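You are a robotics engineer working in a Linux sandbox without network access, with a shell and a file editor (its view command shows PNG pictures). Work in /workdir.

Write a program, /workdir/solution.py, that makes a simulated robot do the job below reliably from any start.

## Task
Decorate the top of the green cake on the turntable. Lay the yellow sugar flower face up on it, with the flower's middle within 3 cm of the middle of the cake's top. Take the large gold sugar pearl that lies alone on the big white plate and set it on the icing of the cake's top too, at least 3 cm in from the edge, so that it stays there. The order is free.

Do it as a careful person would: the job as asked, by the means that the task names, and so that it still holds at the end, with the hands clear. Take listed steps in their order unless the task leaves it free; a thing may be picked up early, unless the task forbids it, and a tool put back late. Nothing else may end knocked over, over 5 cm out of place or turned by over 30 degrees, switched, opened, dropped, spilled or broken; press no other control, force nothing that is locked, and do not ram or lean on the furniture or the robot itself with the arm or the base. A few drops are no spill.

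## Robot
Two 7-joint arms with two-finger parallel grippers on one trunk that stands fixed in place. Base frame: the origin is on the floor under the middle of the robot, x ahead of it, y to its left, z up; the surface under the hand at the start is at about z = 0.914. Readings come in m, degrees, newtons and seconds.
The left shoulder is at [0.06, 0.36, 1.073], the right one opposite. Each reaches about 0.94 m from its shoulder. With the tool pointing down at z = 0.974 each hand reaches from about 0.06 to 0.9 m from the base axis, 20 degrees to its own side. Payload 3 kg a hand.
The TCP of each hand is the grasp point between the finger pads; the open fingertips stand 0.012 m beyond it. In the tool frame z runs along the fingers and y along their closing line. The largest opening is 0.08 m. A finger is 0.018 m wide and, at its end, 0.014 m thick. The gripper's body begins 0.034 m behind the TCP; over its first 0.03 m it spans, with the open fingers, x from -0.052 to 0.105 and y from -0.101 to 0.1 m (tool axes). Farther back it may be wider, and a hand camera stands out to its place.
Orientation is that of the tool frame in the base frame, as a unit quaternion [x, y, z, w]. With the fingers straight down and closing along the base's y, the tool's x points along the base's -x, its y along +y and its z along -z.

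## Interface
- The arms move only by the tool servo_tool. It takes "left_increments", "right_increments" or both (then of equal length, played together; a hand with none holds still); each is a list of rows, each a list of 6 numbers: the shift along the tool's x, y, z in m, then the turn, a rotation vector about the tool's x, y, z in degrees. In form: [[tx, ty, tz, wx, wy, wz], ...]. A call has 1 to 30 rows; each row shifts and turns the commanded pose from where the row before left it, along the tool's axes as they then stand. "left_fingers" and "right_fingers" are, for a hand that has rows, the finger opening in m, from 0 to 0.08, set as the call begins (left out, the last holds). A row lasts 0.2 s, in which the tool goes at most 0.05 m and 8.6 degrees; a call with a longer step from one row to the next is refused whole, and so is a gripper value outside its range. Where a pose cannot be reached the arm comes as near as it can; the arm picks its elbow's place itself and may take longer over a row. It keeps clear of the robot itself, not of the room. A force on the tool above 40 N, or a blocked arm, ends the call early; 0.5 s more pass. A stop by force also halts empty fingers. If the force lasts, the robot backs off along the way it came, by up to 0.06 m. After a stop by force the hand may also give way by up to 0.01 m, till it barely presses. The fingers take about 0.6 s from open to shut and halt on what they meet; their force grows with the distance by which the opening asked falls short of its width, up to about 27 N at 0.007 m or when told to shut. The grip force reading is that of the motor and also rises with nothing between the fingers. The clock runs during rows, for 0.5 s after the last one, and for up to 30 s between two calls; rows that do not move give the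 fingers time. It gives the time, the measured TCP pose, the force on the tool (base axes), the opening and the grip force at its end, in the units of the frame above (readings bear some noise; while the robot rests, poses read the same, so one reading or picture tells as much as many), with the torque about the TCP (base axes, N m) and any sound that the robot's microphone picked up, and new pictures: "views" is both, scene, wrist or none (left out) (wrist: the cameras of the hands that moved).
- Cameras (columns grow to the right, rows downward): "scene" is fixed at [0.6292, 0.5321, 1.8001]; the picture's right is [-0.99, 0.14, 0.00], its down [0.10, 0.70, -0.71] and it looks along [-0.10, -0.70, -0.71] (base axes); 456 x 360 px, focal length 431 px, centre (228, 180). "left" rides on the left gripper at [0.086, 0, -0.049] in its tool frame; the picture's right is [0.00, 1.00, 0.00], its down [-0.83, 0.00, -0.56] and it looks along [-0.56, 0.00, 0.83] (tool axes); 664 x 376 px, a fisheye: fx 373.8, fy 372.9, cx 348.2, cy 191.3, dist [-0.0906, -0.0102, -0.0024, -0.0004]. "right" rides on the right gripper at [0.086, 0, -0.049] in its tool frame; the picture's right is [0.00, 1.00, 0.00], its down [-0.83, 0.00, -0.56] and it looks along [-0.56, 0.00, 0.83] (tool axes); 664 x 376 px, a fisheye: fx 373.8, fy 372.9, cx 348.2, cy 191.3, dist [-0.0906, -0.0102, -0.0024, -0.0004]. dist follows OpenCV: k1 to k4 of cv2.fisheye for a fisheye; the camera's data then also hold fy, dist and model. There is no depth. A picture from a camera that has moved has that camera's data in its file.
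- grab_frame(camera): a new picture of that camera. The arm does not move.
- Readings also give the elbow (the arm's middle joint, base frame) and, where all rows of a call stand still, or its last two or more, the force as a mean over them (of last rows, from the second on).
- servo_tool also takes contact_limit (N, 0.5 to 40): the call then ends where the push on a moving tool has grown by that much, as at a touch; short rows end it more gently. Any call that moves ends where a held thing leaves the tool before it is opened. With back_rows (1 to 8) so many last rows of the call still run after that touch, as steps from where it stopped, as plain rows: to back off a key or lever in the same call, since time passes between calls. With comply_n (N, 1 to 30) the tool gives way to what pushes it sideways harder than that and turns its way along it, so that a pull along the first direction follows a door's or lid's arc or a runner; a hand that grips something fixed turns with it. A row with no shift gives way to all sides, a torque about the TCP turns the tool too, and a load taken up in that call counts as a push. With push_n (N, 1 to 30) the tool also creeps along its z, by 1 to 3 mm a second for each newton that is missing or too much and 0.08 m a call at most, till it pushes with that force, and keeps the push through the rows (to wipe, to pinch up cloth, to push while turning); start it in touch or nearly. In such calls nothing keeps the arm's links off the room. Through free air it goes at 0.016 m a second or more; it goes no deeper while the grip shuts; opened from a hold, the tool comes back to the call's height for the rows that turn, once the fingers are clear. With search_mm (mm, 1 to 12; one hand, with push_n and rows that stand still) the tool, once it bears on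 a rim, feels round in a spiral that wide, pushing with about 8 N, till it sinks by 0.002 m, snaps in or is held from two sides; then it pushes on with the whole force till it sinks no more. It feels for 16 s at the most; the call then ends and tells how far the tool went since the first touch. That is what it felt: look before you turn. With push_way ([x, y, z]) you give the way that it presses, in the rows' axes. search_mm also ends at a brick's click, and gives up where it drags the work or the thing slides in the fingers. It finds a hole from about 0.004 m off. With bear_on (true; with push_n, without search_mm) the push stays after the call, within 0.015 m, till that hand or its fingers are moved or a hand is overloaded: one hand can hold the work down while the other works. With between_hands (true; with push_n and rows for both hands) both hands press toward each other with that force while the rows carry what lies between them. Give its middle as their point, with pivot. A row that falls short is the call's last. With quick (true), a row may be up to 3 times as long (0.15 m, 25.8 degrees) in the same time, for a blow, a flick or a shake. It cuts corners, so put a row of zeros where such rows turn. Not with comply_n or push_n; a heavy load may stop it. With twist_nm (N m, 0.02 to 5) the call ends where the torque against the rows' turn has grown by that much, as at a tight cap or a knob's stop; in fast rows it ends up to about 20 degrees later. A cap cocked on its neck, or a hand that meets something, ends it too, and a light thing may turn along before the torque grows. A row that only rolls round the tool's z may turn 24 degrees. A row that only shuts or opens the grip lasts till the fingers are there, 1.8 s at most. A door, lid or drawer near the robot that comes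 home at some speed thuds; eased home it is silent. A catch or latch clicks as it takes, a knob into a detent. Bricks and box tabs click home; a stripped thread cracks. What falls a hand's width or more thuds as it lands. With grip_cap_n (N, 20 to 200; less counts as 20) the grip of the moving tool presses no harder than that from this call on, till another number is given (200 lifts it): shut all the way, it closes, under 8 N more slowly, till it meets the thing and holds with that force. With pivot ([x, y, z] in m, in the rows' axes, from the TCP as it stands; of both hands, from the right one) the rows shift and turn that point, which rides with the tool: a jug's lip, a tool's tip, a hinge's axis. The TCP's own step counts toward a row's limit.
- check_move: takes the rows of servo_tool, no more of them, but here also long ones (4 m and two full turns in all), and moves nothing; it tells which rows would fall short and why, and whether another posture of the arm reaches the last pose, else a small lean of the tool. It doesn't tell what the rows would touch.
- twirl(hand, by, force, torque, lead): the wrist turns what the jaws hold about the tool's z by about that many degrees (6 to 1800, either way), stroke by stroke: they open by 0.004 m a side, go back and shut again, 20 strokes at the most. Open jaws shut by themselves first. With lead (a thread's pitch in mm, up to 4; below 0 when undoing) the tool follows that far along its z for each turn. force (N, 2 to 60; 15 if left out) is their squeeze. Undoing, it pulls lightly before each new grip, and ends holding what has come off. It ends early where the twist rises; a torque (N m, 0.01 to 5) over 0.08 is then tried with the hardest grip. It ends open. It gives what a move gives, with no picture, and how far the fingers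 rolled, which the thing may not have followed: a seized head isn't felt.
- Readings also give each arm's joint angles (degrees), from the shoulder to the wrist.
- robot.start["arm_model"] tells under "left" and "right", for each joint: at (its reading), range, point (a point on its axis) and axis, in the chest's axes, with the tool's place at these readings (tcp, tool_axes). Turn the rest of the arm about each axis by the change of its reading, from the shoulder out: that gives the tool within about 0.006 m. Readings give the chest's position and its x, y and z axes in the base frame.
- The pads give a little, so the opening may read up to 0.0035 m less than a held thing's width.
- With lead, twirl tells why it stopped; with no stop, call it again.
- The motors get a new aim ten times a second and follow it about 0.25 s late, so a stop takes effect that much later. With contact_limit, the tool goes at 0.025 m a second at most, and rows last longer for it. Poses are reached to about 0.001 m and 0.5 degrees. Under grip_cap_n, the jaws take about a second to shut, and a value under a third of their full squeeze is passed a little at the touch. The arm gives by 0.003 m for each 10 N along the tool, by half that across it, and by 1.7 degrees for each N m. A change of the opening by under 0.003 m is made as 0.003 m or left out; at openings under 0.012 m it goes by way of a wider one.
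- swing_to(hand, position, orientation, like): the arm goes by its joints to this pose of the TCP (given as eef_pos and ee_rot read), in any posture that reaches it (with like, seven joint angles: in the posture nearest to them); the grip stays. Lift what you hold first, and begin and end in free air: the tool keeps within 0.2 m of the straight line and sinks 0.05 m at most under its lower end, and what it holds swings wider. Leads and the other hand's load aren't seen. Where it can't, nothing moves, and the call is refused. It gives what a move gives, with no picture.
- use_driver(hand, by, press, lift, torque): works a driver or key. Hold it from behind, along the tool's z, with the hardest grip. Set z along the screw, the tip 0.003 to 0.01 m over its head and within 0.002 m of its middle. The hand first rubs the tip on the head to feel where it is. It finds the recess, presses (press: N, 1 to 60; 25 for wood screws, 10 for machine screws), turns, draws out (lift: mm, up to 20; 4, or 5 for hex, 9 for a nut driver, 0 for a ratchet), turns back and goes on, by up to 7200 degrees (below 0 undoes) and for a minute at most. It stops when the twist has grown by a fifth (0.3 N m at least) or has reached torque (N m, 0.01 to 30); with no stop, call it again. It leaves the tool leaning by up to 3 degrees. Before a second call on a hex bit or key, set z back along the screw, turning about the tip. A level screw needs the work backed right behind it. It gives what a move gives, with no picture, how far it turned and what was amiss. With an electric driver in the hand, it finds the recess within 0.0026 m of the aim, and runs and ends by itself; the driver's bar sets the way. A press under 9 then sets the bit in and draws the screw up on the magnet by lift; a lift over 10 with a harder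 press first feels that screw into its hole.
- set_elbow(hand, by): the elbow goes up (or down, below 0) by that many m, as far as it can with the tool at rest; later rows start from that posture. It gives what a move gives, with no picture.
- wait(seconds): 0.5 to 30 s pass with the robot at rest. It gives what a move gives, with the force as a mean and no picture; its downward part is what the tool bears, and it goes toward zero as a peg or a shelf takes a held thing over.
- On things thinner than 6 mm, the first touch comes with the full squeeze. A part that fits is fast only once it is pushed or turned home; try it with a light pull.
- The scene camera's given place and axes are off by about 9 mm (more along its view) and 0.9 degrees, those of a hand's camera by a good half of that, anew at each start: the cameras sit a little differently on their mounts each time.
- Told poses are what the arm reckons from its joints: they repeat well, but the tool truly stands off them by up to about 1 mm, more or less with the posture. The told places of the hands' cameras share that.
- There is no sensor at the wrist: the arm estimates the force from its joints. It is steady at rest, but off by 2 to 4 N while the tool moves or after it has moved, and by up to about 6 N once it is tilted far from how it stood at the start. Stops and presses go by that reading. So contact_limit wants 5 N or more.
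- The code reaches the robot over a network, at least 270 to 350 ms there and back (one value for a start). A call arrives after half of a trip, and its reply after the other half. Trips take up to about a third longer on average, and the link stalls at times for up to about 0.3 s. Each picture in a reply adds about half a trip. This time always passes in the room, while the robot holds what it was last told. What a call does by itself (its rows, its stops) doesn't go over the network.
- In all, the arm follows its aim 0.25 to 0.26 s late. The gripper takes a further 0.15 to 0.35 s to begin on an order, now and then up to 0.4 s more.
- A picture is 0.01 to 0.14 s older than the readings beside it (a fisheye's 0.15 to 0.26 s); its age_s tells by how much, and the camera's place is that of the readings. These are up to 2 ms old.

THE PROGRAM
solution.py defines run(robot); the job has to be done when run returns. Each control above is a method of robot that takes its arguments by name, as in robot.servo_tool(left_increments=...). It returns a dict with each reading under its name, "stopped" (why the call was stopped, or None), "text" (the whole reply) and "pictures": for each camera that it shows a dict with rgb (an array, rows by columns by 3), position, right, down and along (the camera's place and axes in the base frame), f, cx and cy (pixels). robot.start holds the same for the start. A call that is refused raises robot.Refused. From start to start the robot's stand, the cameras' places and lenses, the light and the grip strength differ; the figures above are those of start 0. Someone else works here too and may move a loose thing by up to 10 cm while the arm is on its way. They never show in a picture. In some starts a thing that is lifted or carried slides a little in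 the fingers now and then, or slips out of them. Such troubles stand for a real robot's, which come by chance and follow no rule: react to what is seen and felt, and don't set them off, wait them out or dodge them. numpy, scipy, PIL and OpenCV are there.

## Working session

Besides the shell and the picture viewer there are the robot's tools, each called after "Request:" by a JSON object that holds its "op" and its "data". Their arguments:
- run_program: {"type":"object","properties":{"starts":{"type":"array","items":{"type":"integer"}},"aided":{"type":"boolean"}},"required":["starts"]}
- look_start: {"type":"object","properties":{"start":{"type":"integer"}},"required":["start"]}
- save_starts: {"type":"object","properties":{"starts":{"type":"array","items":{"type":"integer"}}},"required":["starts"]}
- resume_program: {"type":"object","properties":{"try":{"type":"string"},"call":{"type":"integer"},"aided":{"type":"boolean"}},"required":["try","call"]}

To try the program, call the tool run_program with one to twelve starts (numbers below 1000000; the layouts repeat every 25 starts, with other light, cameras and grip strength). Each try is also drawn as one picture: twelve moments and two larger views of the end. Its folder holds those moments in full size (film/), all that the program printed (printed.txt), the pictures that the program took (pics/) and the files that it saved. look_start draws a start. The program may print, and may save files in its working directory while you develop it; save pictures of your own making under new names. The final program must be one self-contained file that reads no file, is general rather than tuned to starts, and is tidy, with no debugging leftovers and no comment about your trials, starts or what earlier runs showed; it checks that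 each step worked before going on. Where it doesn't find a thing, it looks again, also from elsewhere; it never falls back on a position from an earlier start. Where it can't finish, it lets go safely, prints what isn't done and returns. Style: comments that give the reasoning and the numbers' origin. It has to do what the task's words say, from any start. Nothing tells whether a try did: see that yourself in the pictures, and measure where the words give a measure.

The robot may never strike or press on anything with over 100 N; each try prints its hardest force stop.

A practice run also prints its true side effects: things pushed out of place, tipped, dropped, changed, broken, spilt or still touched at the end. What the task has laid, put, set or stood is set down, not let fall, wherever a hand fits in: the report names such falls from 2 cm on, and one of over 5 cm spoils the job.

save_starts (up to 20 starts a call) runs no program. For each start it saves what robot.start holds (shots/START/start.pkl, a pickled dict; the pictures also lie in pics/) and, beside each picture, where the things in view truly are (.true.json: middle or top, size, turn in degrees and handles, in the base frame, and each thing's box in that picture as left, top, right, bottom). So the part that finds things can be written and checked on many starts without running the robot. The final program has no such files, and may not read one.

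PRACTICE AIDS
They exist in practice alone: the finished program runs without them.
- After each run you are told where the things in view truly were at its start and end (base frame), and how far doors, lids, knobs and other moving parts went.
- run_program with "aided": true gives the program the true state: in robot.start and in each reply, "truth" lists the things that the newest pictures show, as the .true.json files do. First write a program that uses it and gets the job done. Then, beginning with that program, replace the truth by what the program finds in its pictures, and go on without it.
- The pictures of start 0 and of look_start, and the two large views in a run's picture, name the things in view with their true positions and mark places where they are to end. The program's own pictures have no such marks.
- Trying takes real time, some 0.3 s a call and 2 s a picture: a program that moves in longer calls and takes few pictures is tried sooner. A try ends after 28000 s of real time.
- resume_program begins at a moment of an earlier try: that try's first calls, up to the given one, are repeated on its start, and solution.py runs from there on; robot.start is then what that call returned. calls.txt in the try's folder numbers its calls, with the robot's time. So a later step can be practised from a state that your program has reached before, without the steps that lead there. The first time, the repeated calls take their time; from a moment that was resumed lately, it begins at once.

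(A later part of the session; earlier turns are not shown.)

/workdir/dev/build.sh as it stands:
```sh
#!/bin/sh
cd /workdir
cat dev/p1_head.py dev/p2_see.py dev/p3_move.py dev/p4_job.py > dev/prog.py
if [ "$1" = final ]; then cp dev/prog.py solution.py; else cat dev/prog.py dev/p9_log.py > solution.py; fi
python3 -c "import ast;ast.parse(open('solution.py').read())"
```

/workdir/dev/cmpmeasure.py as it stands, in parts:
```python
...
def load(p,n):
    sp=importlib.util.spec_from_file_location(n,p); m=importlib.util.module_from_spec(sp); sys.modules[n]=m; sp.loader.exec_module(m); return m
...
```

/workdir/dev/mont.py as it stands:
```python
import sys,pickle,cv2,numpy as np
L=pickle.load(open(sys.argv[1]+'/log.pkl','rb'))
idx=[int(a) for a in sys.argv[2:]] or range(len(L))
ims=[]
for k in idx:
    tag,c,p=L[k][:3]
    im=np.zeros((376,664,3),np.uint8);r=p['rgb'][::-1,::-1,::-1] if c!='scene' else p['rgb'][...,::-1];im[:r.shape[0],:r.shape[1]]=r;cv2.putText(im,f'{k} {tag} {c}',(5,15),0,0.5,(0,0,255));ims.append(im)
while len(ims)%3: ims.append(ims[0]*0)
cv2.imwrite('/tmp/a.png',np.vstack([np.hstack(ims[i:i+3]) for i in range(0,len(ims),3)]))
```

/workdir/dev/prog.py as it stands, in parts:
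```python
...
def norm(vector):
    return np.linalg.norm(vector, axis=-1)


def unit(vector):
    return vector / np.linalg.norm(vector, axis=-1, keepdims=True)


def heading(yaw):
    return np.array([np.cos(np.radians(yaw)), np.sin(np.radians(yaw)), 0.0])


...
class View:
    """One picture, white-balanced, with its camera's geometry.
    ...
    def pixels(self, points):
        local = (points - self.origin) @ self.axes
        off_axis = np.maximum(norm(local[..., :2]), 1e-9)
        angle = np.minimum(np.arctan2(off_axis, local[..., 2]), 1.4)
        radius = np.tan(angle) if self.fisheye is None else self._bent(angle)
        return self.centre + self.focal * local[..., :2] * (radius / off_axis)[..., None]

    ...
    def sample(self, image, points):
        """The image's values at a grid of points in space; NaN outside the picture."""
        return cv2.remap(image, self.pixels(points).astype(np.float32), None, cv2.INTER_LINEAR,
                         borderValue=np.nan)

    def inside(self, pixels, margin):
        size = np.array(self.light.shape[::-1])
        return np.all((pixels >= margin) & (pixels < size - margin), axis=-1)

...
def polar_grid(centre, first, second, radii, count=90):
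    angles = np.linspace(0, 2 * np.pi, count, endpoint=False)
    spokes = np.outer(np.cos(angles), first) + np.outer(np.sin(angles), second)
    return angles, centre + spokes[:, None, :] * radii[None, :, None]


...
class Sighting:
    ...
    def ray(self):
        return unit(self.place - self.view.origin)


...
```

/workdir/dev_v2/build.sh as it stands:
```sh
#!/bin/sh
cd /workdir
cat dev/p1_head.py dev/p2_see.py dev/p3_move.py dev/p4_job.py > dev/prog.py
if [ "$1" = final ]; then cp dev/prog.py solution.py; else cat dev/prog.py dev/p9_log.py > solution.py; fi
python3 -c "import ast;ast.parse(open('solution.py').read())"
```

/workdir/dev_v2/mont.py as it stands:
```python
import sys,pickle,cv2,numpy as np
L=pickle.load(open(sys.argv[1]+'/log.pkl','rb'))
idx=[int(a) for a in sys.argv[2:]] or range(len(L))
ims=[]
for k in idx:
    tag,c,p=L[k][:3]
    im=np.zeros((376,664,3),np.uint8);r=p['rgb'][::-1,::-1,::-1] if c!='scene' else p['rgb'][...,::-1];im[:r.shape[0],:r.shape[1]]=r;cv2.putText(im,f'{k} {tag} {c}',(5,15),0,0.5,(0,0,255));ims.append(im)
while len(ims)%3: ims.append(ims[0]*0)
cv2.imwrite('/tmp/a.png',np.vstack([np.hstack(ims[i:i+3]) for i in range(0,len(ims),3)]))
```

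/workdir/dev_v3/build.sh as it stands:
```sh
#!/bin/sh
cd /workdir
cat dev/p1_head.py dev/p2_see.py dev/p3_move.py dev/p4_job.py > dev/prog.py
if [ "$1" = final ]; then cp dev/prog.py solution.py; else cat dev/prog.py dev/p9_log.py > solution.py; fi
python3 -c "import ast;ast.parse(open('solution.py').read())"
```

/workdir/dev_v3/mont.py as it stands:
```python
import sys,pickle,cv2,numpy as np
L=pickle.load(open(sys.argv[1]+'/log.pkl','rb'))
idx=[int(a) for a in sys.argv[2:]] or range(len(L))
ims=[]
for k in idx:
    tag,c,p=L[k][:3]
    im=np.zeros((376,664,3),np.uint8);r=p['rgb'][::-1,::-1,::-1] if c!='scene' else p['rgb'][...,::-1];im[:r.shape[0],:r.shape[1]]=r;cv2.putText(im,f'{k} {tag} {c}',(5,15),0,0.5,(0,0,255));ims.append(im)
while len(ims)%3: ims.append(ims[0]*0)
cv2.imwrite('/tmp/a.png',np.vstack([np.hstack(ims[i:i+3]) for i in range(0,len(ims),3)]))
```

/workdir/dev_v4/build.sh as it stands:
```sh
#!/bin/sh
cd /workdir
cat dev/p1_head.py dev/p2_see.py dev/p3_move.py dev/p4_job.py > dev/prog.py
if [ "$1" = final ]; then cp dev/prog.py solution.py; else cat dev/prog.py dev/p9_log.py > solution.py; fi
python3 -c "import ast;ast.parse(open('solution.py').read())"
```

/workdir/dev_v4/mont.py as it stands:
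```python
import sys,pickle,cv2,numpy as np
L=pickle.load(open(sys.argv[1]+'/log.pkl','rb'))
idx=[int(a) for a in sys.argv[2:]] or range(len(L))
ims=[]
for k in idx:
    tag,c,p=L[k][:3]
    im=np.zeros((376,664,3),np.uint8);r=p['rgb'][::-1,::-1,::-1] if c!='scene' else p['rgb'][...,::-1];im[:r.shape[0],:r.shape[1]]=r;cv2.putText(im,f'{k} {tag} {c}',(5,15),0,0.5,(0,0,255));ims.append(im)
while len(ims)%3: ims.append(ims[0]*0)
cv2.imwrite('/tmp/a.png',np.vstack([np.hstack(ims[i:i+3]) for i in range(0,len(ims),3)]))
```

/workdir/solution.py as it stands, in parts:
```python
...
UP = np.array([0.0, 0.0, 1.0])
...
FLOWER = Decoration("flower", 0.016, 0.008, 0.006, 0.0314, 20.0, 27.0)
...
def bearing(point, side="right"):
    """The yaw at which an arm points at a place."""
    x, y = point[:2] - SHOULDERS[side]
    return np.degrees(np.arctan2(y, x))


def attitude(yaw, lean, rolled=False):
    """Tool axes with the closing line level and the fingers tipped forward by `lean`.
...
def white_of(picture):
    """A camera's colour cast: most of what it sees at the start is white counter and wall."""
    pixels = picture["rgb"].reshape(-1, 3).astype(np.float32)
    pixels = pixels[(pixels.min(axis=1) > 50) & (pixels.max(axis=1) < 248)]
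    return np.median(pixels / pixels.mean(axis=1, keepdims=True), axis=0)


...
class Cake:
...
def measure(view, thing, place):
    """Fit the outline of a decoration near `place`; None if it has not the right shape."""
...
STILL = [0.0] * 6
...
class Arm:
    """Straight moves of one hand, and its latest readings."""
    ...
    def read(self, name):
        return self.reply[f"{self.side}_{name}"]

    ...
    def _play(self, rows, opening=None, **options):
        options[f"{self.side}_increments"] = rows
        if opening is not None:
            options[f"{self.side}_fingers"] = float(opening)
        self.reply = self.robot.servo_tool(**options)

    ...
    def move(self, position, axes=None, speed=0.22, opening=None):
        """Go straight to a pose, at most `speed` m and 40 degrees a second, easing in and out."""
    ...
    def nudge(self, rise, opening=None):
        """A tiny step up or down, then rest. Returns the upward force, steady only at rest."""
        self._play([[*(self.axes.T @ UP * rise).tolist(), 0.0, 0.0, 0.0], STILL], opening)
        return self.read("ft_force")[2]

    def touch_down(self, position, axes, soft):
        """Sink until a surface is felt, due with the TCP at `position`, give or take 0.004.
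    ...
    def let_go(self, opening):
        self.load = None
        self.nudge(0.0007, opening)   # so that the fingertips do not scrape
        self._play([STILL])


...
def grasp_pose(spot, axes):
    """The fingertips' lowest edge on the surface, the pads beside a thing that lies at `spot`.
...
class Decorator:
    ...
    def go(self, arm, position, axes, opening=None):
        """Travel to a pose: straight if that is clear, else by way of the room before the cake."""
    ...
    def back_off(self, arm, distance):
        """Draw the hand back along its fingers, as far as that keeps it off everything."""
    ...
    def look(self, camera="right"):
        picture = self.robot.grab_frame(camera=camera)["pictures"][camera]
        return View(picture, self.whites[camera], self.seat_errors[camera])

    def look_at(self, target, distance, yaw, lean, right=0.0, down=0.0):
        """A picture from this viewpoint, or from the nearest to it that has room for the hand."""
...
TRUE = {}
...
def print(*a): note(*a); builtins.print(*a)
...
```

View /tmp/a.png

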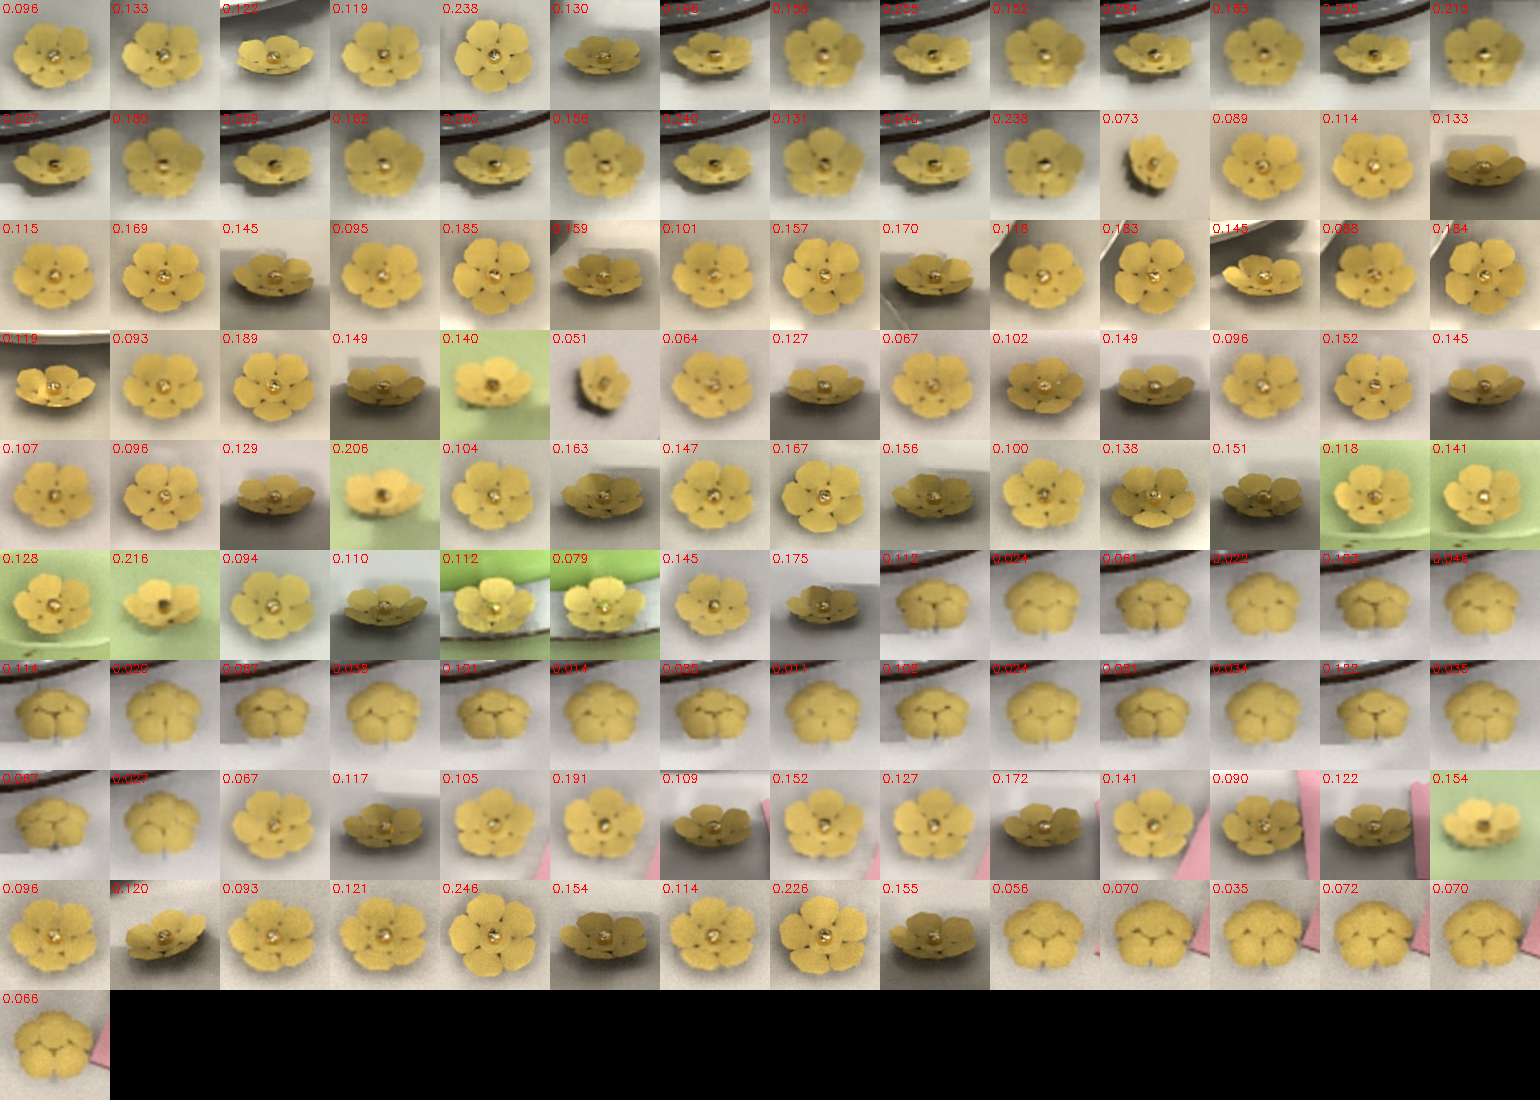

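```bash
cd /workdir && sh dev/build.sh && cat > /tmp/resume.py <<'EOF'

def _setup(robot, seat, top, radius):
    d=Decorator.__new__(Decorator)
    d.robot=robot; d.left,d.right=Arm(robot,'left'),Arm(robot,'right')
    d.whites={'right':white_of(robot.grab_frame(camera='right')['pictures']['right']),'left':white_of(robot.grab_frame(camera='left')['pictures']['left']),'scene':white_of(robot.grab_frame(camera='scene')['pictures']['scene'])}
    d.seat_errors={n:np.zeros(6) for n in d.whites}
    d.seat_errors['right']=np.r_[np.array(seat[:3])/1000,np.radians(seat[3:])]
    top=np.array(top); d.cake=Cake(top,radius,top); d.posts={}; d.last_seen={}; d.free_spot=None; d.failed_grasps=[]
    return d
EOF
cat > /tmp/exp3.py <<'EOF'

def _run(robot):
    self=_setup(robot,[1.09,6.84,12.99,-0.172,-0.087,-0.226],[0.8347,-0.1467,1.1953],0.1015)
    arm=self.right; self.look()
    for off,lean,press in ((18,2,0),(0,2,0),(18,2,1),(0,2,1),(18,10,1),(18,20,1)):
        T=TRUE['yellow sugar flower']; c=np.array(T['centre']); c[2]=0.916
        v=self.look_at(c,0.2,bearing(c),0); far=measure(v,FLOWER,c); spot=far.place-0.002*UP
        yaw=(far.petal_yaw-90-0+18)%36-18+0+off
        pos,axes=grasp_pose(spot,attitude(yaw,lean))
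        self.go(arm,pos-0.04*axes[:,2],axes,0.052); self.look()
        T=TRUE['yellow sugar flower']; y0=T['yaw']
        arm.touch_down(pos,axes,False); out=[]
        if press: arm.nudge(-0.0012)
        for o in (0.0314,0.0304,0.0294,0.0284):
            if o<0.031: arm._play([STILL],o+0.004)
            arm._play([STILL],o); g=[]
            for _ in range(4): arm._play([STILL]); g.append(arm.read('grasp_force'))
            out.append((round(arm.read('width')*1000,1),round(float(np.mean(g)),2)))
            if np.mean(g)>0.8: break
        p=arm.position
        arm.move(p+0.008*UP,speed=0.02); self.look()
        T2=TRUE['yellow sugar flower']
        print(off,lean,press,round((yaw+90-y0)%36),np.round(1000*(spot-T['centre'])),round(p[2]-pos[2],4),out,T2['centre'][2],T2['tilt'],arm.read('grasp_force'))
        arm.move(p+0.0007*UP,speed=0.02)
        arm.let_go(0.05); self.back_off(arm,0.06)
EOF
cat /tmp/resume.py /tmp/exp3.py >> solution.py
```

```text
(no output)
```

Request:
{"op": "resume_program", "data": {"try": "021_start9", "call": 171, "aided": true}}

```text
start 9: the program ran to its end; ended at 523 s after 248 calls; force stops 0; side effects: flower tipped; flower was dropped, not set down; yellow sugar flower was let fall 13 cm into its place; picture: runs/023_start9/film.png
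truly, at the start (base frame, m): yellow sugar flower middle [0.54, -0.1, 0.918], turned -90.0 degrees; cake top top [0.835, -0.146, 1.197], turned -90.0 degrees; large gold pearl middle [0.51, 0.11, 0.927], turned -90.0 degrees
truly, at the end (base frame, m): yellow sugar flower middle [0.609, -0.137, 0.918], turned -42.0 degrees; cake top top [0.835, -0.146, 1.197], turned -90.0 degrees; large gold pearl middle [0.51, 0.11, 0.927], turned -90.0 degrees; pink icing comb middle [0.607, -0.23, 0.915], turned -95.0 degrees; small paint bowl middle [0.678, 0.03, 0.937], turned -90.0 degrees; turntable platter middle [0.831, -0.155, 1.037], turned to 0.0 degrees (shut 0.0, open 360.0); cake turntable middle [0.831, -0.155, 0.968], turned -90.0 degrees; cake board middle [0.832, -0.149, 1.045], turned -90.0 degrees; side plate middle [0.51, 0.11, 0.924], turned -90.0 degrees; green cake middle [0.835, -0.146, 1.122], turned -90.0 degrees; white pearl dish middle [0.665, -0.49, 0.924], turned -90.0 degrees; wooden paint brush middle [0.841, 0.164, 0.918], turned -156.0 degrees; wide black brush bristles middle [0.62, 0.249, 0.92], turned to 0.4 degrees (shut 0.0, open 55.0)
truly, parts that move: wide black brush bristles turns from 0 (shut) to 55 (open) degrees: 0.4 at the start, 0.4 to 0.4 on the way, 0.4 at the end; turntable platter turns from 0 (shut) to 360 (open) degrees: 0 at the start, 0 to 0 on the way, 0 at the end; top tool cabinet drawer slides from 0 (shut) to 475 (open) mm: 0 at the start, 0 to 0 on the way, 0 at the end; third wall cupboard cupboard door turns from 0 (shut) to 94 (open) degrees: 0 at the start, 0 to 0 on the way, 0 at the end; left base cupboard door turns from 0 (shut) to 108 (open) degrees: 0 at the start, 0 to 0 on the way, 0 at the end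; fine red brush bristles turns from 0 (shut) to 55 (open) degrees: 0.3 at the start, 0.3 to 0.3 on the way, 0.3 at the end
18 2 0 17 [-2. -1. -4.] 0.0018 [(31.6, 0.15), (30.6, 0.2), (29.6, 0.12), (28.8, 0.62)] 0.918 180 0.0
0 2 0 36 [-2. -1. -4.] 0.0017 [(31.8, 1.02)] 0.918 180 0.0
18 2 1 18 [-2. -1. -4.] 0.0019 [(31.6, 0.08), (30.4, 0.25), (29.4, 0.38), (28.6, 0.97)] 0.918 180 0.1
0 2 1 36 [-2. -1. -4.] 0.0023 [(31.4, 0.0), (30.4, 0.05), (29.4, 0.25), (28.6, 0.53)] 0.918 180 0.0
18 10 1 16 [-2. -0. -4.] 0.0018 [(31.6, 0.52), (30.6, 0.4), (29.6, 0.3), (28.6, 0.35)] 0.918 180 0.0
18 20 1 16 [-2. -0. -4.] 0.0018 [(31.6, 0.1), (30.4, 0.38), (29.6, 0.6), (28.8, 0.38)] 0.918 180 0.0
```

```bash
cd /workdir && cut -c1-130 runs/023_start9/log.txt | sed -n '1,90p'; grep touch runs/021_start9/log.txt | cut -c1-60
```

```text
   TRUTH yellow sugar flower ([0.589, -0.151, 0.918], -51.0, 180)
   TRUTH cake top ([0.835, -0.146, 1.197], -90.0, None)
   TRUTH large gold pearl ([0.51, 0.11, 0.927], -90.0, 0)
   pic 0 right
   pic 1 left
   pic 2 scene
   pic 3 right
   .6 r t=223.1 [0.5644, -0.1608, 1.0327] F=[3.2, 1.5, 1.0] w=0.0396 g=0.0   
   pic 4 right
   .8 r t=224.9 [0.5882, -0.1509, 0.9669] F=[1.6, -0.5, 0.8] w=0.0516 g=0.0 0.052  
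   pic 5 right
   .10 r t=228.1 [0.5891, -0.1505, 0.9312] F=[3.1, -0.2, 1.6] w=0.0516 g=0.0   [ 20  13   1 124  -1  41   2]
   .11 r t=229.4 [0.5891, -0.1507, 0.9302] F=[3.1, 0.6, 0.9] w=0.0516 g=0.0   
   .12 r t=230.6 [0.5891, -0.1504, 0.9291] F=[3.3, 0.9, 0.5] w=0.0516 g=0.1   
   .13 r t=232.1 [0.589, -0.1503, 0.9292] F=[3.3, 0.9, 0.6] w=0.0516 g=0.1   
   .14 r t=233.3 [0.589, -0.1504, 0.9282] F=[3.7, 0.8, -0.1] w=0.0516 g=0.1   
   .15 r t=234.6 [0.5891, -0.1503, 0.928] F=[3.9, 1.0, 1.8] w=0.0516 g=0.1   
   .16 r t=235.9 [0.589, -0.1503, 0.9279] F=[3.9, 1.0, 2.1] w=0.0516 g=0.0   
   .17 r t=237.1 [0.5891, -0.1503, 0.9277] F=[3.3, 0.9, 4.1] w=0.0516 g=0.1   
touch 1.4 [0.9, 0.5, 0.6, -0.1, 1.8, 2.1, 4.1]
   .18 r t=238.5 [0.5891, -0.1503, 0.9278] F=[3.7, 1.0, 2.8] w=0.0516 g=0.0   
   .19 r t=239.9 [0.5894, -0.1505, 0.928] F=[1.1, 0.9, 2.8] w=0.0316 g=0.1 0.0314  
   .20 r t=241.0 [0.5893, -0.1505, 0.928] F=[1.0, 0.9, 2.8] w=0.0316 g=0.0   
   .21 r t=242.0 [0.5893, -0.1505, 0.928] F=[1.0, 0.9, 2.9] w=0.0316 g=0.3   
   .22 r t=243.1 [0.5893, -0.1505, 0.928] F=[1.0, 0.9, 2.8] w=0.0316 g=0.2   
   .23 r t=244.1 [0.5893, -0.1505, 0.928] F=[1.0, 0.9, 2.8] w=0.0316 g=0.1   
   .24 r t=245.6 [0.5893, -0.1503, 0.928] F=[0.8, 1.3, 2.9] w=0.0344 g=0.1 0.0344  
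   .25 r t=247.2 [0.5893, -0.1504, 0.928] F=[2.3, -0.6, 3.8] w=0.0306 g=0.4 0.0304  
   .26 r t=248.3 [0.5893, -0.1503, 0.928] F=[2.2, -0.5, 3.8] w=0.0306 g=0.1   
   .27 r t=249.4 [0.5893, -0.1503, 0.928] F=[2.2, -0.4, 3.8] w=0.0306 g=0.2   
   .28 r t=250.4 [0.5893, -0.1503, 0.928] F=[2.1, -0.3, 3.8] w=0.0306 g=0.0   
   .29 r t=251.4 [0.5893, -0.1503, 0.928] F=[2.1, -0.3, 3.8] w=0.0306 g=0.5   
   .30 r t=253.0 [0.5892, -0.1501, 0.928] F=[2.0, 0.1, 3.8] w=0.0336 g=0.0 0.0334  
   .31 r t=254.5 [0.5893, -0.1503, 0.928] F=[2.3, -0.2, 3.7] w=0.0296 g=0.0 0.0294  
   .32 r t=255.6 [0.5893, -0.1503, 0.928] F=[2.3, -0.2, 3.7] w=0.0296 g=0.1   
   .33 r t=256.7 [0.5893, -0.1503, 0.928] F=[2.2, -0.1, 3.7] w=0.0296 g=0.0   
   .34 r t=257.7 [0.5893, -0.1503, 0.928] F=[2.2, -0.2, 3.7] w=0.0296 g=0.4   
   .35 r t=258.8 [0.5893, -0.1503, 0.928] F=[2.2, -0.2, 3.8] w=0.0296 g=0.0   
   .36 r t=260.4 [0.5892, -0.1501, 0.9281] F=[2.8, 0.0, 4.0] w=0.0324 g=0.0 0.0324  
   .37 r t=262.0 [0.5893, -0.1506, 0.9281] F=[2.2, -0.5, 3.9] w=0.0288 g=0.5 0.0284  
   .38 r t=263.2 [0.5893, -0.1505, 0.9281] F=[2.2, -0.3, 3.9] w=0.0288 g=0.5   
   .39 r t=264.3 [0.5893, -0.1505, 0.9281] F=[2.1, -0.3, 4.0] w=0.0288 g=0.7   
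   .40 r t=265.3 [0.5893, -0.1505, 0.9281] F=[2.1, -0.2, 3.8] w=0.0288 g=0.6   
   .41 r t=266.4 [0.5893, -0.1505, 0.9281] F=[2.1, -0.2, 4.0] w=0.0288 g=0.7   
   .42 r t=268.0 [0.5896, -0.15, 0.9352] F=[2.9, 0.1, -0.3] w=0.0284 g=0.0   
   pic 6 right
   TRUTH yellow sugar flower ([0.6, -0.146, 0.918], -50.0, 180)
18 2 0 17 [-2. -1. -4.] 0.0018 [(31.6, 0.15), (30.6, 0.2), (29.6, 0.12), (28.8, 0.62)] 0.918 180 0.0
   .44 r t=269.9 [0.5894, -0.1512, 0.9292] F=[2.8, 0.2, 0.3] w=0.0284 g=0.0   
   .45 r t=271.5 [0.5894, -0.1512, 0.9292] F=[2.7, 0.2, 0.2] w=0.0496 g=0.1 0.05  
   .46 r t=272.6 [0.5894, -0.1512, 0.9292] F=[2.7, 0.2, 0.3] w=0.0496 g=0.0   
   .47 r t=274.7 [0.5871, -0.1523, 0.9894] F=[2.0, -0.9, -1.4] w=0.0496 g=0.2   [ 20   8   2 122   0  48   2]
   .49 r t=276.6 [0.5751, -0.1553, 1.0323] F=[3.3, 0.7, -0.5] w=0.0496 g=0.1   
   pic 7 right
   .51 r t=278.8 [0.5987, -0.147, 0.9663] F=[0.9, 1.0, 0.0] w=0.0524 g=0.1 0.052  
   pic 8 right
   .53 r t=282.1 [0.6001, -0.1469, 0.9323] F=[1.9, 0.7, 0.1] w=0.0524 g=0.0   [ 21  15   1 122  -1  42  19]
   .54 r t=283.3 [0.6002, -0.1469, 0.9313] F=[3.0, 1.4, 0.6] w=0.0524 g=0.0   
   .55 r t=284.6 [0.6002, -0.1469, 0.9313] F=[3.0, 1.4, 0.7] w=0.0524 g=0.0   
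   .56 r t=285.8 [0.6, -0.1469, 0.9302] F=[2.3, 1.5, 1.4] w=0.0524 g=0.0   
   .57 r t=287.1 [0.6003, -0.1469, 0.9294] F=[2.2, 1.1, 0.9] w=0.0524 g=0.1   
   .58 r t=288.4 [0.6003, -0.1469, 0.9295] F=[2.2, 1.1, 0.8] w=0.0524 g=0.0   
   .59 r t=289.7 [0.6011, -0.1464, 0.9283] F=[1.5, 0.7, 0.7] w=0.0524 g=0.1   
   .60 r t=290.9 [0.6011, -0.1464, 0.9282] F=[1.6, 0.8, 2.4] w=0.0524 g=0.1   
   .61 r t=292.2 [0.6011, -0.1464, 0.9281] F=[1.8, 1.0, 2.6] w=0.0524 g=0.0   
   .62 r t=293.4 [0.6011, -0.1463, 0.928] F=[1.2, 0.8, 4.6] w=0.0524 g=0.0   
touch 1.7 [0.6, 0.7, 1.4, 0.9, 0.8, 0.7, 2.4, 2.6, 4.6]
   .63 r t=294.6 [0.6012, -0.1464, 0.9281] F=[1.6, 0.9, 3.3] w=0.0524 g=0.0   
   .64 r t=296.1 [0.6012, -0.1464, 0.928] F=[1.1, 1.1, 2.9] w=0.0318 g=0.7 0.0314  
   .65 r t=297.1 [0.6012, -0.1464, 0.928] F=[1.1, 1.0, 2.9] w=0.0318 g=0.8   
   .66 r t=298.2 [0.6012, -0.1464, 0.928] F=[1.1, 1.1, 2.9] w=0.0318 g=1.5   
   .67 r t=299.3 [0.6012, -0.1464, 0.928] F=[1.1, 1.0, 2.8] w=0.0318 g=1.0   
   .68 r t=300.3 [0.6012, -0.1464, 0.928] F=[1.1, 1.1, 2.8] w=0.0318 g=0.8   
   .69 r t=302.1 [0.6004, -0.1468, 0.9355] F=[2.2, 0.5, -1.8] w=0.0316 g=0.0   
   pic 9 right
   TRUTH yellow sugar flower ([0.599, -0.146, 0.918], -49.0, 180)
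0 2 0 36 [-2. -1. -4.] 0.0017 [(31.8, 1.02)] 0.918 180 0.0
   .71 r t=303.8 [0.6019, -0.1464, 0.9289] F=[2.4, 0.0, 0.8] w=0.0316 g=0.1   
   .72 r t=305.4 [0.6018, -0.1464, 0.929] F=[2.4, 0.0, 0.8] w=0.0496 g=0.0 0.05  
   .73 r t=306.5 [0.6018, -0.1464, 0.929] F=[2.4, -0.1, 0.8] w=0.0496 g=0.1   
   .74 r t=308.6 [0.5995, -0.1469, 0.9896] F=[3.0, 1.1, -1.8] w=0.0496 g=0.1   [ 20  10   1 119  -1  49  19]
   .76 r t=310.6 [0.5744, -0.1561, 1.032] F=[3.7, 0.9, -1.3] w=0.0496 g=0.1   
   pic 10 right
   .78 r t=313.0 [0.5982, -0.1453, 0.9664] F=[2.1, 0.1, 0.8] w=0.0524 g=0.0 0.052  
   pic 11 right
   .80 r t=316.1 [0.5998, -0.146, 0.9322] F=[2.5, 0.4, 0.2] w=0.0524 g=0.1   [ 22  15  -1 122   0  41  -1]
   .81 r t=317.3 [0.5996, -0.1459, 0.931] F=[2.0, 1.2, -0.2] w=0.0524 g=0.1   
   .82 r t=318.6 [0.5996, -0.1459, 0.9311] F=[1.9, 1.2, -0.2] w=0.0524 g=0.2   
   .83 r t=319.9 [0.5996, -0.1458, 0.93] F=[2.3, 1.1, 0.1] w=0.0524 g=0.1   
   .84 r t=321.2 [0.5996, -0.1458, 0.9291] F=[2.3, 1.2, 1.1] w=0.0524 g=0.0   
touch 1.3 [-0.2, 0.6, 0.6, 1.5, 1.4, 1.4, 2.5, 3.8]
touch 0.6 [0.6, 0.6, 1.7, 1.6, 1.2, 1.2, 1.5, 4.1]
touch 1.2 [1.2, 1.2, 0.7, 1.6, 0.8, 0.8, 3.2]
touch 1.7 [0.9, 0.8, 0.2, -0.4, -0.3, 1.7, 1.5, 2.9]
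touch 1.4 [1.0, 1.0, 1.4, 1.2, 0.2, -0.6, 1.4, 2.2, 3.8]
touch 2.5 [0.2, 0.3, 0.9, 1.3, 1.6, 3.0]
touch 2.5 [-0.1, -1.6, -0.5, 1.6]
touch 0.7 [0.6, 0.8, 1.1, 1.2, 2.0, 2.1, 2.1, 3.7]
touch 1.4 [0.8, 1.7, 1.2, 1.3, 1.1, 3.1]
touch 1.8 [2.2, 2.1, 1.9, 1.9, 2.0, 1.9, 4.0]
touch 0.7 [2.4, 2.4, 2.0, 1.5, 0.6, 0.7, 1.4, 2.5, 4.9]
touch 1.2 [1.8, 1.8, 1.8, 1.6, 1.3, 1.3, 3.4, 4.4]
```

```bash
cd /workdir && python3 dev/mont.py runs/023_start9 2 3 5 6 8 9
```

```text
(no output)
```

View /tmp/a.png

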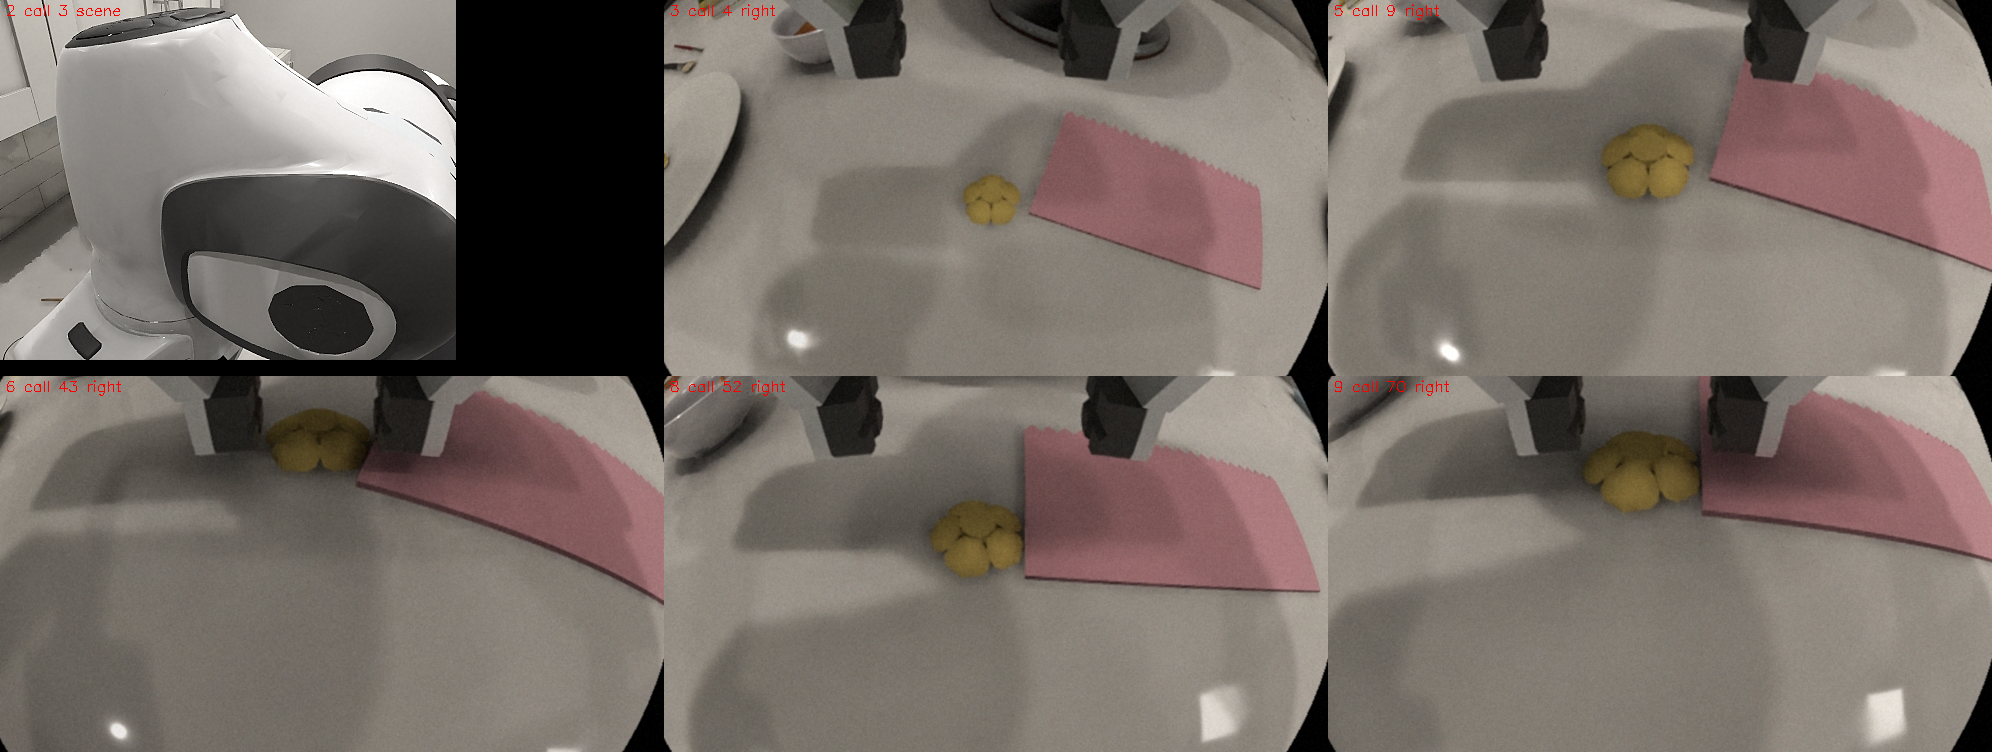

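```bash
cd /workdir && sh dev/build.sh && cat > /tmp/exp3.py <<'EOF'

def _run(robot):
    self=_setup(robot,[1.09,6.84,12.99,-0.172,-0.087,-0.226],[0.8347,-0.1467,1.1953],0.1015)
    arm=self.right; self.look()
    c=np.array(TRUE['yellow sugar flower']['centre']); c[2]=0.914
    pos,axes=grasp_pose(c,attitude(0,2))
    self.go(arm,pos+0.03*UP,axes,0.04); arm.move(pos+0.0032*UP,speed=0.03); arm.move(pos+0.0032*UP+[0,0.025,0],speed=0.02)
    arm.move(pos+0.0012*UP+[0,0.025,0],speed=0.02);arm.move(pos+0.0012*UP+[0,0.06,0],speed=0.02)
    arm.let_go(0.05); self.back_off(arm,0.06); self.look()
    for off,lean,press in ((18,2,0),(0,2,0),(18,20,0),(0,20,0),(18,2,1),(18,20,1)):
        T=TRUE['yellow sugar flower']; c=np.array(T['centre']); c[2]=0.916
        v=self.look_at(c,0.2,bearing(c),0); far=measure(v,FLOWER,c); spot=far.place-0.002*UP
        yaw=(far.petal_yaw-90-0+18)%36-18+0+off
        pos,axes=grasp_pose(spot,attitude(yaw,lean))
        self.go(arm,pos-0.04*axes[:,2],axes,0.052); self.look()
        T=TRUE['yellow sugar flower']; y0=T['yaw']
        arm.touch_down(pos,axes,False); out=[]
        if press: arm.nudge(-0.0012)
        for o in (0.0314,0.0304,0.0294,0.0284):
            if o<0.031: arm._play([STILL],o+0.004)
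            arm._play([STILL],o); g=[]
            for _ in range(4): arm._play([STILL]); g.append(arm.read('grasp_force'))
            out.append((round(arm.read('width')*1000,1),round(float(np.mean(g)),2)))
            if np.mean(g)>0.8: break
        p=arm.position
        arm.move(p+0.008*UP,speed=0.02); self.look()
        T2=TRUE['yellow sugar flower']
        print(off,lean,press,round((yaw+90-y0)%36),np.round(1000*(spot-T['centre'])),round(p[2]-pos[2],4),out,T2['centre'][2],T2['tilt'],arm.read('grasp_force'))
        arm.move(p+0.0007*UP,speed=0.02)
        arm.let_go(0.05); self.back_off(arm,0.06)
EOF
cat /tmp/resume.py /tmp/exp3.py >> solution.py
```

```text
(no output)
```

Request:
{"op": "resume_program", "data": {"try": "021_start9", "call": 171, "aided": true}}

```text
start 9: the program ran to its end; ended at 580 s after 283 calls; force stops 1, the hardest at 40 N; side effects: flower tipped; flower broken; flower was dropped, not set down; yellow sugar flower was let fall 27 cm into its place; picture: runs/024_start9/film.png
truly, at the start (base frame, m): yellow sugar flower middle [0.54, -0.1, 0.918], turned -90.0 degrees; cake top top [0.835, -0.146, 1.197], turned -90.0 degrees; large gold pearl middle [0.51, 0.11, 0.927], turned -90.0 degrees
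truly, at the end (base frame, m): yellow sugar flower middle [0.586, -0.098, 0.918], turned -35.0 degrees; cake top top [0.835, -0.146, 1.197], turned -90.0 degrees; large gold pearl middle [0.51, 0.11, 0.927], turned -90.0 degrees; pink icing comb middle [0.63, -0.25, 0.915], turned -90.0 degrees; small paint bowl middle [0.678, 0.03, 0.937], turned -90.0 degrees; side plate middle [0.51, 0.11, 0.924], turned -90.0 degrees; cake turntable middle [0.831, -0.155, 0.968], turned -90.0 degrees; turntable platter middle [0.831, -0.155, 1.037], turned to 0.0 degrees (shut 0.0, open 360.0); cake board middle [0.832, -0.149, 1.045], turned -90.0 degrees; green cake middle [0.835, -0.146, 1.122], turned -90.0 degrees; wide black brush bristles middle [0.62, 0.249, 0.92], turned to 0.4 degrees (shut 0.0, open 55.0); wooden paint brush middle [0.841, 0.164, 0.918], turned -156.0 degrees; white pearl dish middle [0.665, -0.49, 0.924], turned -90.0 degrees
truly, parts that move: turntable platter turns from 0 (shut) to 360 (open) degrees: 0 at the start, 0 to 0 on the way, 0 at the end; wooden paint brush bristles turns from 0 (shut) to 55 (open) degrees: 0.3 at the start, 0.3 to 0.3 on the way, 0.3 at the end; wide black brush bristles turns from 0 (shut) to 55 (open) degrees: 0.4 at the start, 0.4 to 0.4 on the way, 0.4 at the end; fine red brush bristles turns from 0 (shut) to 55 (open) degrees: 0.3 at the start, 0.3 to 0.3 on the way, 0.3 at the end
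18 2 0 18 [-2. -1. -4.] 0.0002 [(31.6, 0.03), (30.6, 0.08), (29.6, 0.05), (28.4, 0.05)] 0.918 180 0.1
0 2 0 34 [-3. -1. -4.] 0.0003 [(31.6, 0.05), (30.4, 0.08), (29.6, 0.65), (27.8, 4.8)] 0.926 180 4.3
18 20 0 17 [-2. -1. -4.] 0.001 [(31.8, 0.05), (30.8, 0.08), (29.8, 0.03), (28.8, 0.08)] 0.918 180 0.1
0 20 0 36 [-2. -1. -4.] 0.0 [(32.0, 0.55), (30.8, 0.35), (29.8, 0.42), (27.2, 3.7)] 0.918 180 0.2
18 2 1 17 [-2. -0. -4.] -0.0 [(35.4, 0.15), (30.4, 0.1), (29.4, 0.0), (28.4, 0.03)] 0.918 180 0.0
18 20 1 17 [-2. -2. -4.] 0.0 [(31.2, 0.08), (30.0, 0.05), (29.0, 0.23), (28.2, 0.8)] 0.918 180 0.1
```

```bash
cd /workdir && grep -n -B8 -A6 "stopped" runs/024_start9/log.txt | cut -c1-190; grep TRUTH runs/024_start9/log.txt | grep yel; awk '{for(i=1;i<=NF;i++) if($i ~ /^g=/){split($i,a,"="); if(a[2]>3) print}}' runs/024_start9/log.txt | cut -c1-120
```

```text
215-   .204 r t=483.1 [0.5872, -0.0989, 0.9286] F=[1.9, 0.6, 0.3] w=0.0526 g=0.1   
216-   .205 r t=484.3 [0.5872, -0.099, 0.9276] F=[3.8, 1.4, 1.1] w=0.0526 g=0.0   
217-   .206 r t=485.6 [0.5872, -0.099, 0.9277] F=[3.8, 1.4, 1.1] w=0.0526 g=0.1   
218-   .207 r t=486.9 [0.5871, -0.0988, 0.9265] F=[3.0, 1.2, 1.4] w=0.0526 g=0.1   
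219-   .208 r t=488.2 [0.5872, -0.0988, 0.9264] F=[2.9, 1.8, 3.6] w=0.0524 g=0.1   
220-touch 0.1 [2.2, 2.1, 0.7, 0.3, 1.1, 1.1, 1.4, 3.6]
221-   .209 r t=489.5 [0.5872, -0.0988, 0.9264] F=[3.1, 1.7, 2.1] w=0.0526 g=0.1   
222-   .210 r t=490.8 [0.5872, -0.0988, 0.9264] F=[2.7, 1.7, 3.9] w=0.0524 g=0.0   
223:   .211 r t=492.2 [0.5872, -0.0988, 0.9263] F=[3.7, 1.0, 0.4] w=0.0354 g=0.2 0.0314 ['stops so far: 1, the hardest at 40 N', 'stopped in row 1 (right hand): the force on the tool passed 
224-   .212 r t=493.2 [0.5871, -0.0987, 0.9263] F=[3.4, 0.7, 0.3] w=0.0354 g=0.4  ['stops so far: 1, the hardest at 40 N'] 
225-   .213 r t=494.3 [0.5872, -0.0987, 0.9263] F=[3.5, 0.8, 0.0] w=0.0354 g=0.1  ['stops so far: 1, the hardest at 40 N'] 
226-   .214 r t=495.4 [0.5871, -0.0987, 0.9263] F=[3.4, 0.8, 0.2] w=0.0354 g=0.1  ['stops so far: 1, the hardest at 40 N'] 
227-   .215 r t=496.4 [0.5871, -0.0987, 0.9263] F=[3.5, 0.8, 0.1] w=0.0354 g=0.0  ['stops so far: 1, the hardest at 40 N'] 
228-   .216 r t=497.6 [0.5871, -0.0987, 0.9263] F=[3.5, 0.8, 0.2] w=0.0354 g=0.0 0.0344 ['stops so far: 1, the hardest at 40 N'] 
229-   .217 r t=498.8 [0.5871, -0.0987, 0.9263] F=[3.6, 1.3, 0.2] w=0.0304 g=0.0 0.0304 ['stops so far: 1, the hardest at 40 N'] 
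   TRUTH yellow sugar flower ([0.589, -0.151, 0.918], -51.0, 180)
   TRUTH yellow sugar flower ([0.587, -0.098, 0.918], -46.0, 180)
   TRUTH yellow sugar flower ([0.586, -0.098, 0.918], -30.0, 180)
   TRUTH yellow sugar flower ([0.585, -0.1, 0.926], -31.0, 180)
   TRUTH yellow sugar flower ([0.585, -0.1, 0.918], -31.0, 180)
   TRUTH yellow sugar flower ([0.587, -0.1, 0.918], -36.0, 180)
   TRUTH yellow sugar flower ([0.587, -0.099, 0.918], -35.0, 180)
   TRUTH yellow sugar flower ([0.586, -0.099, 0.918], -35.0, 180)
   TRUTH yellow sugar flower ([0.586, -0.098, 0.918], -35.0, 180)
   .93 r t=342.7 [0.5856, -0.1001, 0.9266] F=[2.5, 0.2, 0.8] w=0.0278 g=4.8 0.0284  
   .94 r t=343.9 [0.5856, -0.1001, 0.9266] F=[2.5, 0.3, 0.9] w=0.0278 g=4.7   
   .95 r t=344.9 [0.5856, -0.1001, 0.9266] F=[2.6, 0.2, 0.8] w=0.0278 g=4.8   
   .96 r t=345.9 [0.5856, -0.1001, 0.9266] F=[2.6, 0.2, 0.9] w=0.0278 g=4.9   
   .97 r t=347.1 [0.5856, -0.1001, 0.9266] F=[2.6, 0.2, 0.9] w=0.0278 g=4.8   
   .98 r t=348.7 [0.5859, -0.1002, 0.9343] F=[2.4, 0.2, -1.6] w=0.0278 g=4.3   
   .100 r t=350.5 [0.5859, -0.1004, 0.9275] F=[3.1, 0.7, 0.0] w=0.0278 g=4.7   
   .184 r t=457.1 [0.584, -0.1005, 0.9285] F=[3.3, 1.5, 3.1] w=0.0272 g=3.7 0.0284  
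   .185 r t=458.1 [0.5839, -0.1004, 0.9285] F=[3.1, 1.8, 3.0] w=0.0272 g=4.1   
   .186 r t=459.2 [0.5839, -0.1004, 0.9284] F=[3.2, 1.8, 2.8] w=0.0272 g=3.3   
   .187 r t=460.2 [0.5839, -0.1003, 0.9284] F=[3.3, 1.9, 2.9] w=0.0272 g=3.7   
   .188 r t=461.3 [0.5839, -0.1003, 0.9284] F=[3.2, 1.8, 2.9] w=0.0272 g=3.7   
```

```bash
cd /workdir && cat > dev/face2.py <<'EOF'
import sys,pickle,glob,numpy as np,cv2
sys.path.insert(0,'dev'); import importlib; P=importlib.import_module('prog')
rows=[]
for r in sorted(glob.glob('runs/0[12]*/log.pkl')):
    try: L=pickle.load(open(r,'rb'))
    except Exception: continue
    n=r.split('start')[1].split('/')[0]
    if not L or len(L[0])<5: continue
    white=P.white_of(pickle.load(open(f'shots/{n}/start.pkl','rb'))['pictures']['right']) if int(n)<25 else P.white_of([l for l in L if l[1]=='right'][0][2])
    for k,(tag,c,p,d,t) in enumerate(L):
        if c!='right' or not t: continue
        fl=[x for x in t if x['name']=='yellow sugar flower']
        if not fl or fl[0].get('tilt') is None: continue
        fl=fl[0]; cen=np.array(fl['centre'])+[0,0,0.002]
        v=P.View(p,white); dist=np.linalg.norm(cen-v.origin); ray=P.unit(cen-v.origin)
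        if not(0.12<dist<0.32) or ray[2]>-0.4 or not v.inside(v.pixels(cen),40): continue
        if 15<fl['tilt']<160: continue
        s=P.measure(v,P.FLOWER,cen)
        if s is None or np.linalg.norm(s.place-cen)>0.015: continue
        _,g=P.polar_grid(s.place,P.heading(0),P.heading(90),np.linspace(0.0,0.003,7),24)
        _,o=P.polar_grid(s.place,P.heading(0),P.heading(90),np.linspace(0.006,0.011,6),24)
        li=np.log(v.sample(v.light,g)+12); wa=v.sample(v.warmth,g); gr=v.sample(v.greenness,g)
        lo=np.median(np.log(v.sample(v.light,o)+12)); wo=np.median(v.sample(v.warmth,o)); go=np.median(v.sample(v.greenness,o))
        rows.append((fl['tilt']>90,cen[2]>1.1,dist,-ray[2],s.radius*1000,li.std(),li.max()-lo,li.min()-lo,wo-wa.min(),wa.max()-wo,np.ptp(wa),go-gr.min(),go-gr.mean()))
R=np.array(rows); pickle.dump(R,open('/tmp/R.pkl','wb'))
names='rad lstd lmax lmin wdrop wrise wptp gmin gmean'.split()
for lab,m in (('up far',(R[:,0]==0)&(R[:,1]==0)&(R[:,2]>0.18)&(R[:,2]<0.23)),('up near',(R[:,0]==0)&(R[:,1]==0)&(R[:,2]<0.16)),('up cake',(R[:,0]==0)&(R[:,1]==1)),('down far',(R[:,0]==1)&(R[:,2]>0.18)&(R[:,2]<0.23)),('down near',(R[:,0]==1)&(R[:,2]<0.18)),('down vfar',(R[:,0]==1)&(R[:,2]>0.23))):
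    print(lab,m.sum())
    if m.sum(): print('  ',' | '.join(f"{n} "+'/'.join('%.2f'%x for x in np.percentile(R[m,4+i],[0,5,95,100])) for i,n in enumerate(names)))
EOF
python3 dev/face2.py
```

```text
up far 122
   rad 14.16/14.56/16.47/16.61 | lstd 0.06/0.06/0.22/0.28 | lmax -0.12/-0.06/0.21/0.36 | lmin -1.10/-0.93/-0.26/-0.23 | wdrop 0.09/0.11/0.27/0.33 | wrise 0.02/0.05/0.16/0.17 | wptp 0.16/0.19/0.37/0.43 | gmin 0.03/0.06/0.12/0.14 | gmean -0.07/-0.02/0.02/0.03
up near 122
   rad 13.04/14.00/17.54/18.22 | lstd 0.08/0.11/0.21/0.27 | lmax -0.01/0.06/0.41/0.55 | lmin -0.95/-0.77/-0.24/-0.12 | wdrop 0.10/0.13/0.29/0.35 | wrise -0.00/0.02/0.14/0.17 | wptp 0.15/0.18/0.41/0.43 | gmin 0.03/0.04/0.12/0.13 | gmean -0.03/-0.02/0.01/0.03
up cake 93
   rad 14.32/14.43/16.57/17.04 | lstd 0.08/0.09/0.24/0.28 | lmax -0.22/-0.16/-0.03/0.25 | lmin -1.13/-0.95/-0.47/-0.31 | wdrop -0.01/0.00/0.24/0.29 | wrise 0.02/0.04/0.18/0.23 | wptp 0.08/0.11/0.32/0.35 | gmin 0.03/0.05/0.14/0.18 | gmean -0.01/0.00/0.08/0.09
down far 22
   rad 14.31/14.33/14.99/15.03 | lstd 0.03/0.03/0.07/0.07 | lmax 0.00/0.01/0.07/0.07 | lmin -0.35/-0.34/-0.15/-0.10 | wdrop 0.01/0.01/0.02/0.03 | wrise 0.02/0.03/0.07/0.08 | wptp 0.03/0.04/0.09/0.10 | gmin 0.01/0.02/0.04/0.05 | gmean -0.00/-0.00/0.01/0.01
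down near 8
   rad 14.40/14.42/15.14/15.18 | lstd 0.05/0.05/0.13/0.13 | lmax 0.02/0.03/0.15/0.15 | lmin -0.44/-0.43/-0.21/-0.20 | wdrop 0.02/0.02/0.04/0.04 | wrise 0.04/0.04/0.06/0.06 | wptp 0.06/0.06/0.09/0.10 | gmin 0.03/0.03/0.05/0.05 | gmean -0.00/-0.00/0.01/0.01
down vfar 22
   rad 13.96/13.97/14.12/14.12 | lstd 0.01/0.01/0.11/0.13 | lmax 0.02/0.03/0.05/0.06 | lmin -0.40/-0.38/-0.04/-0.02 | wdrop -0.00/0.00/0.04/0.04 | wrise 0.01/0.02/0.08/0.09 | wptp 0.01/0.02/0.11/0.11 | gmin 0.00/0.01/0.05/0.06 | gmean -0.00/-0.00/0.02/0.03
```

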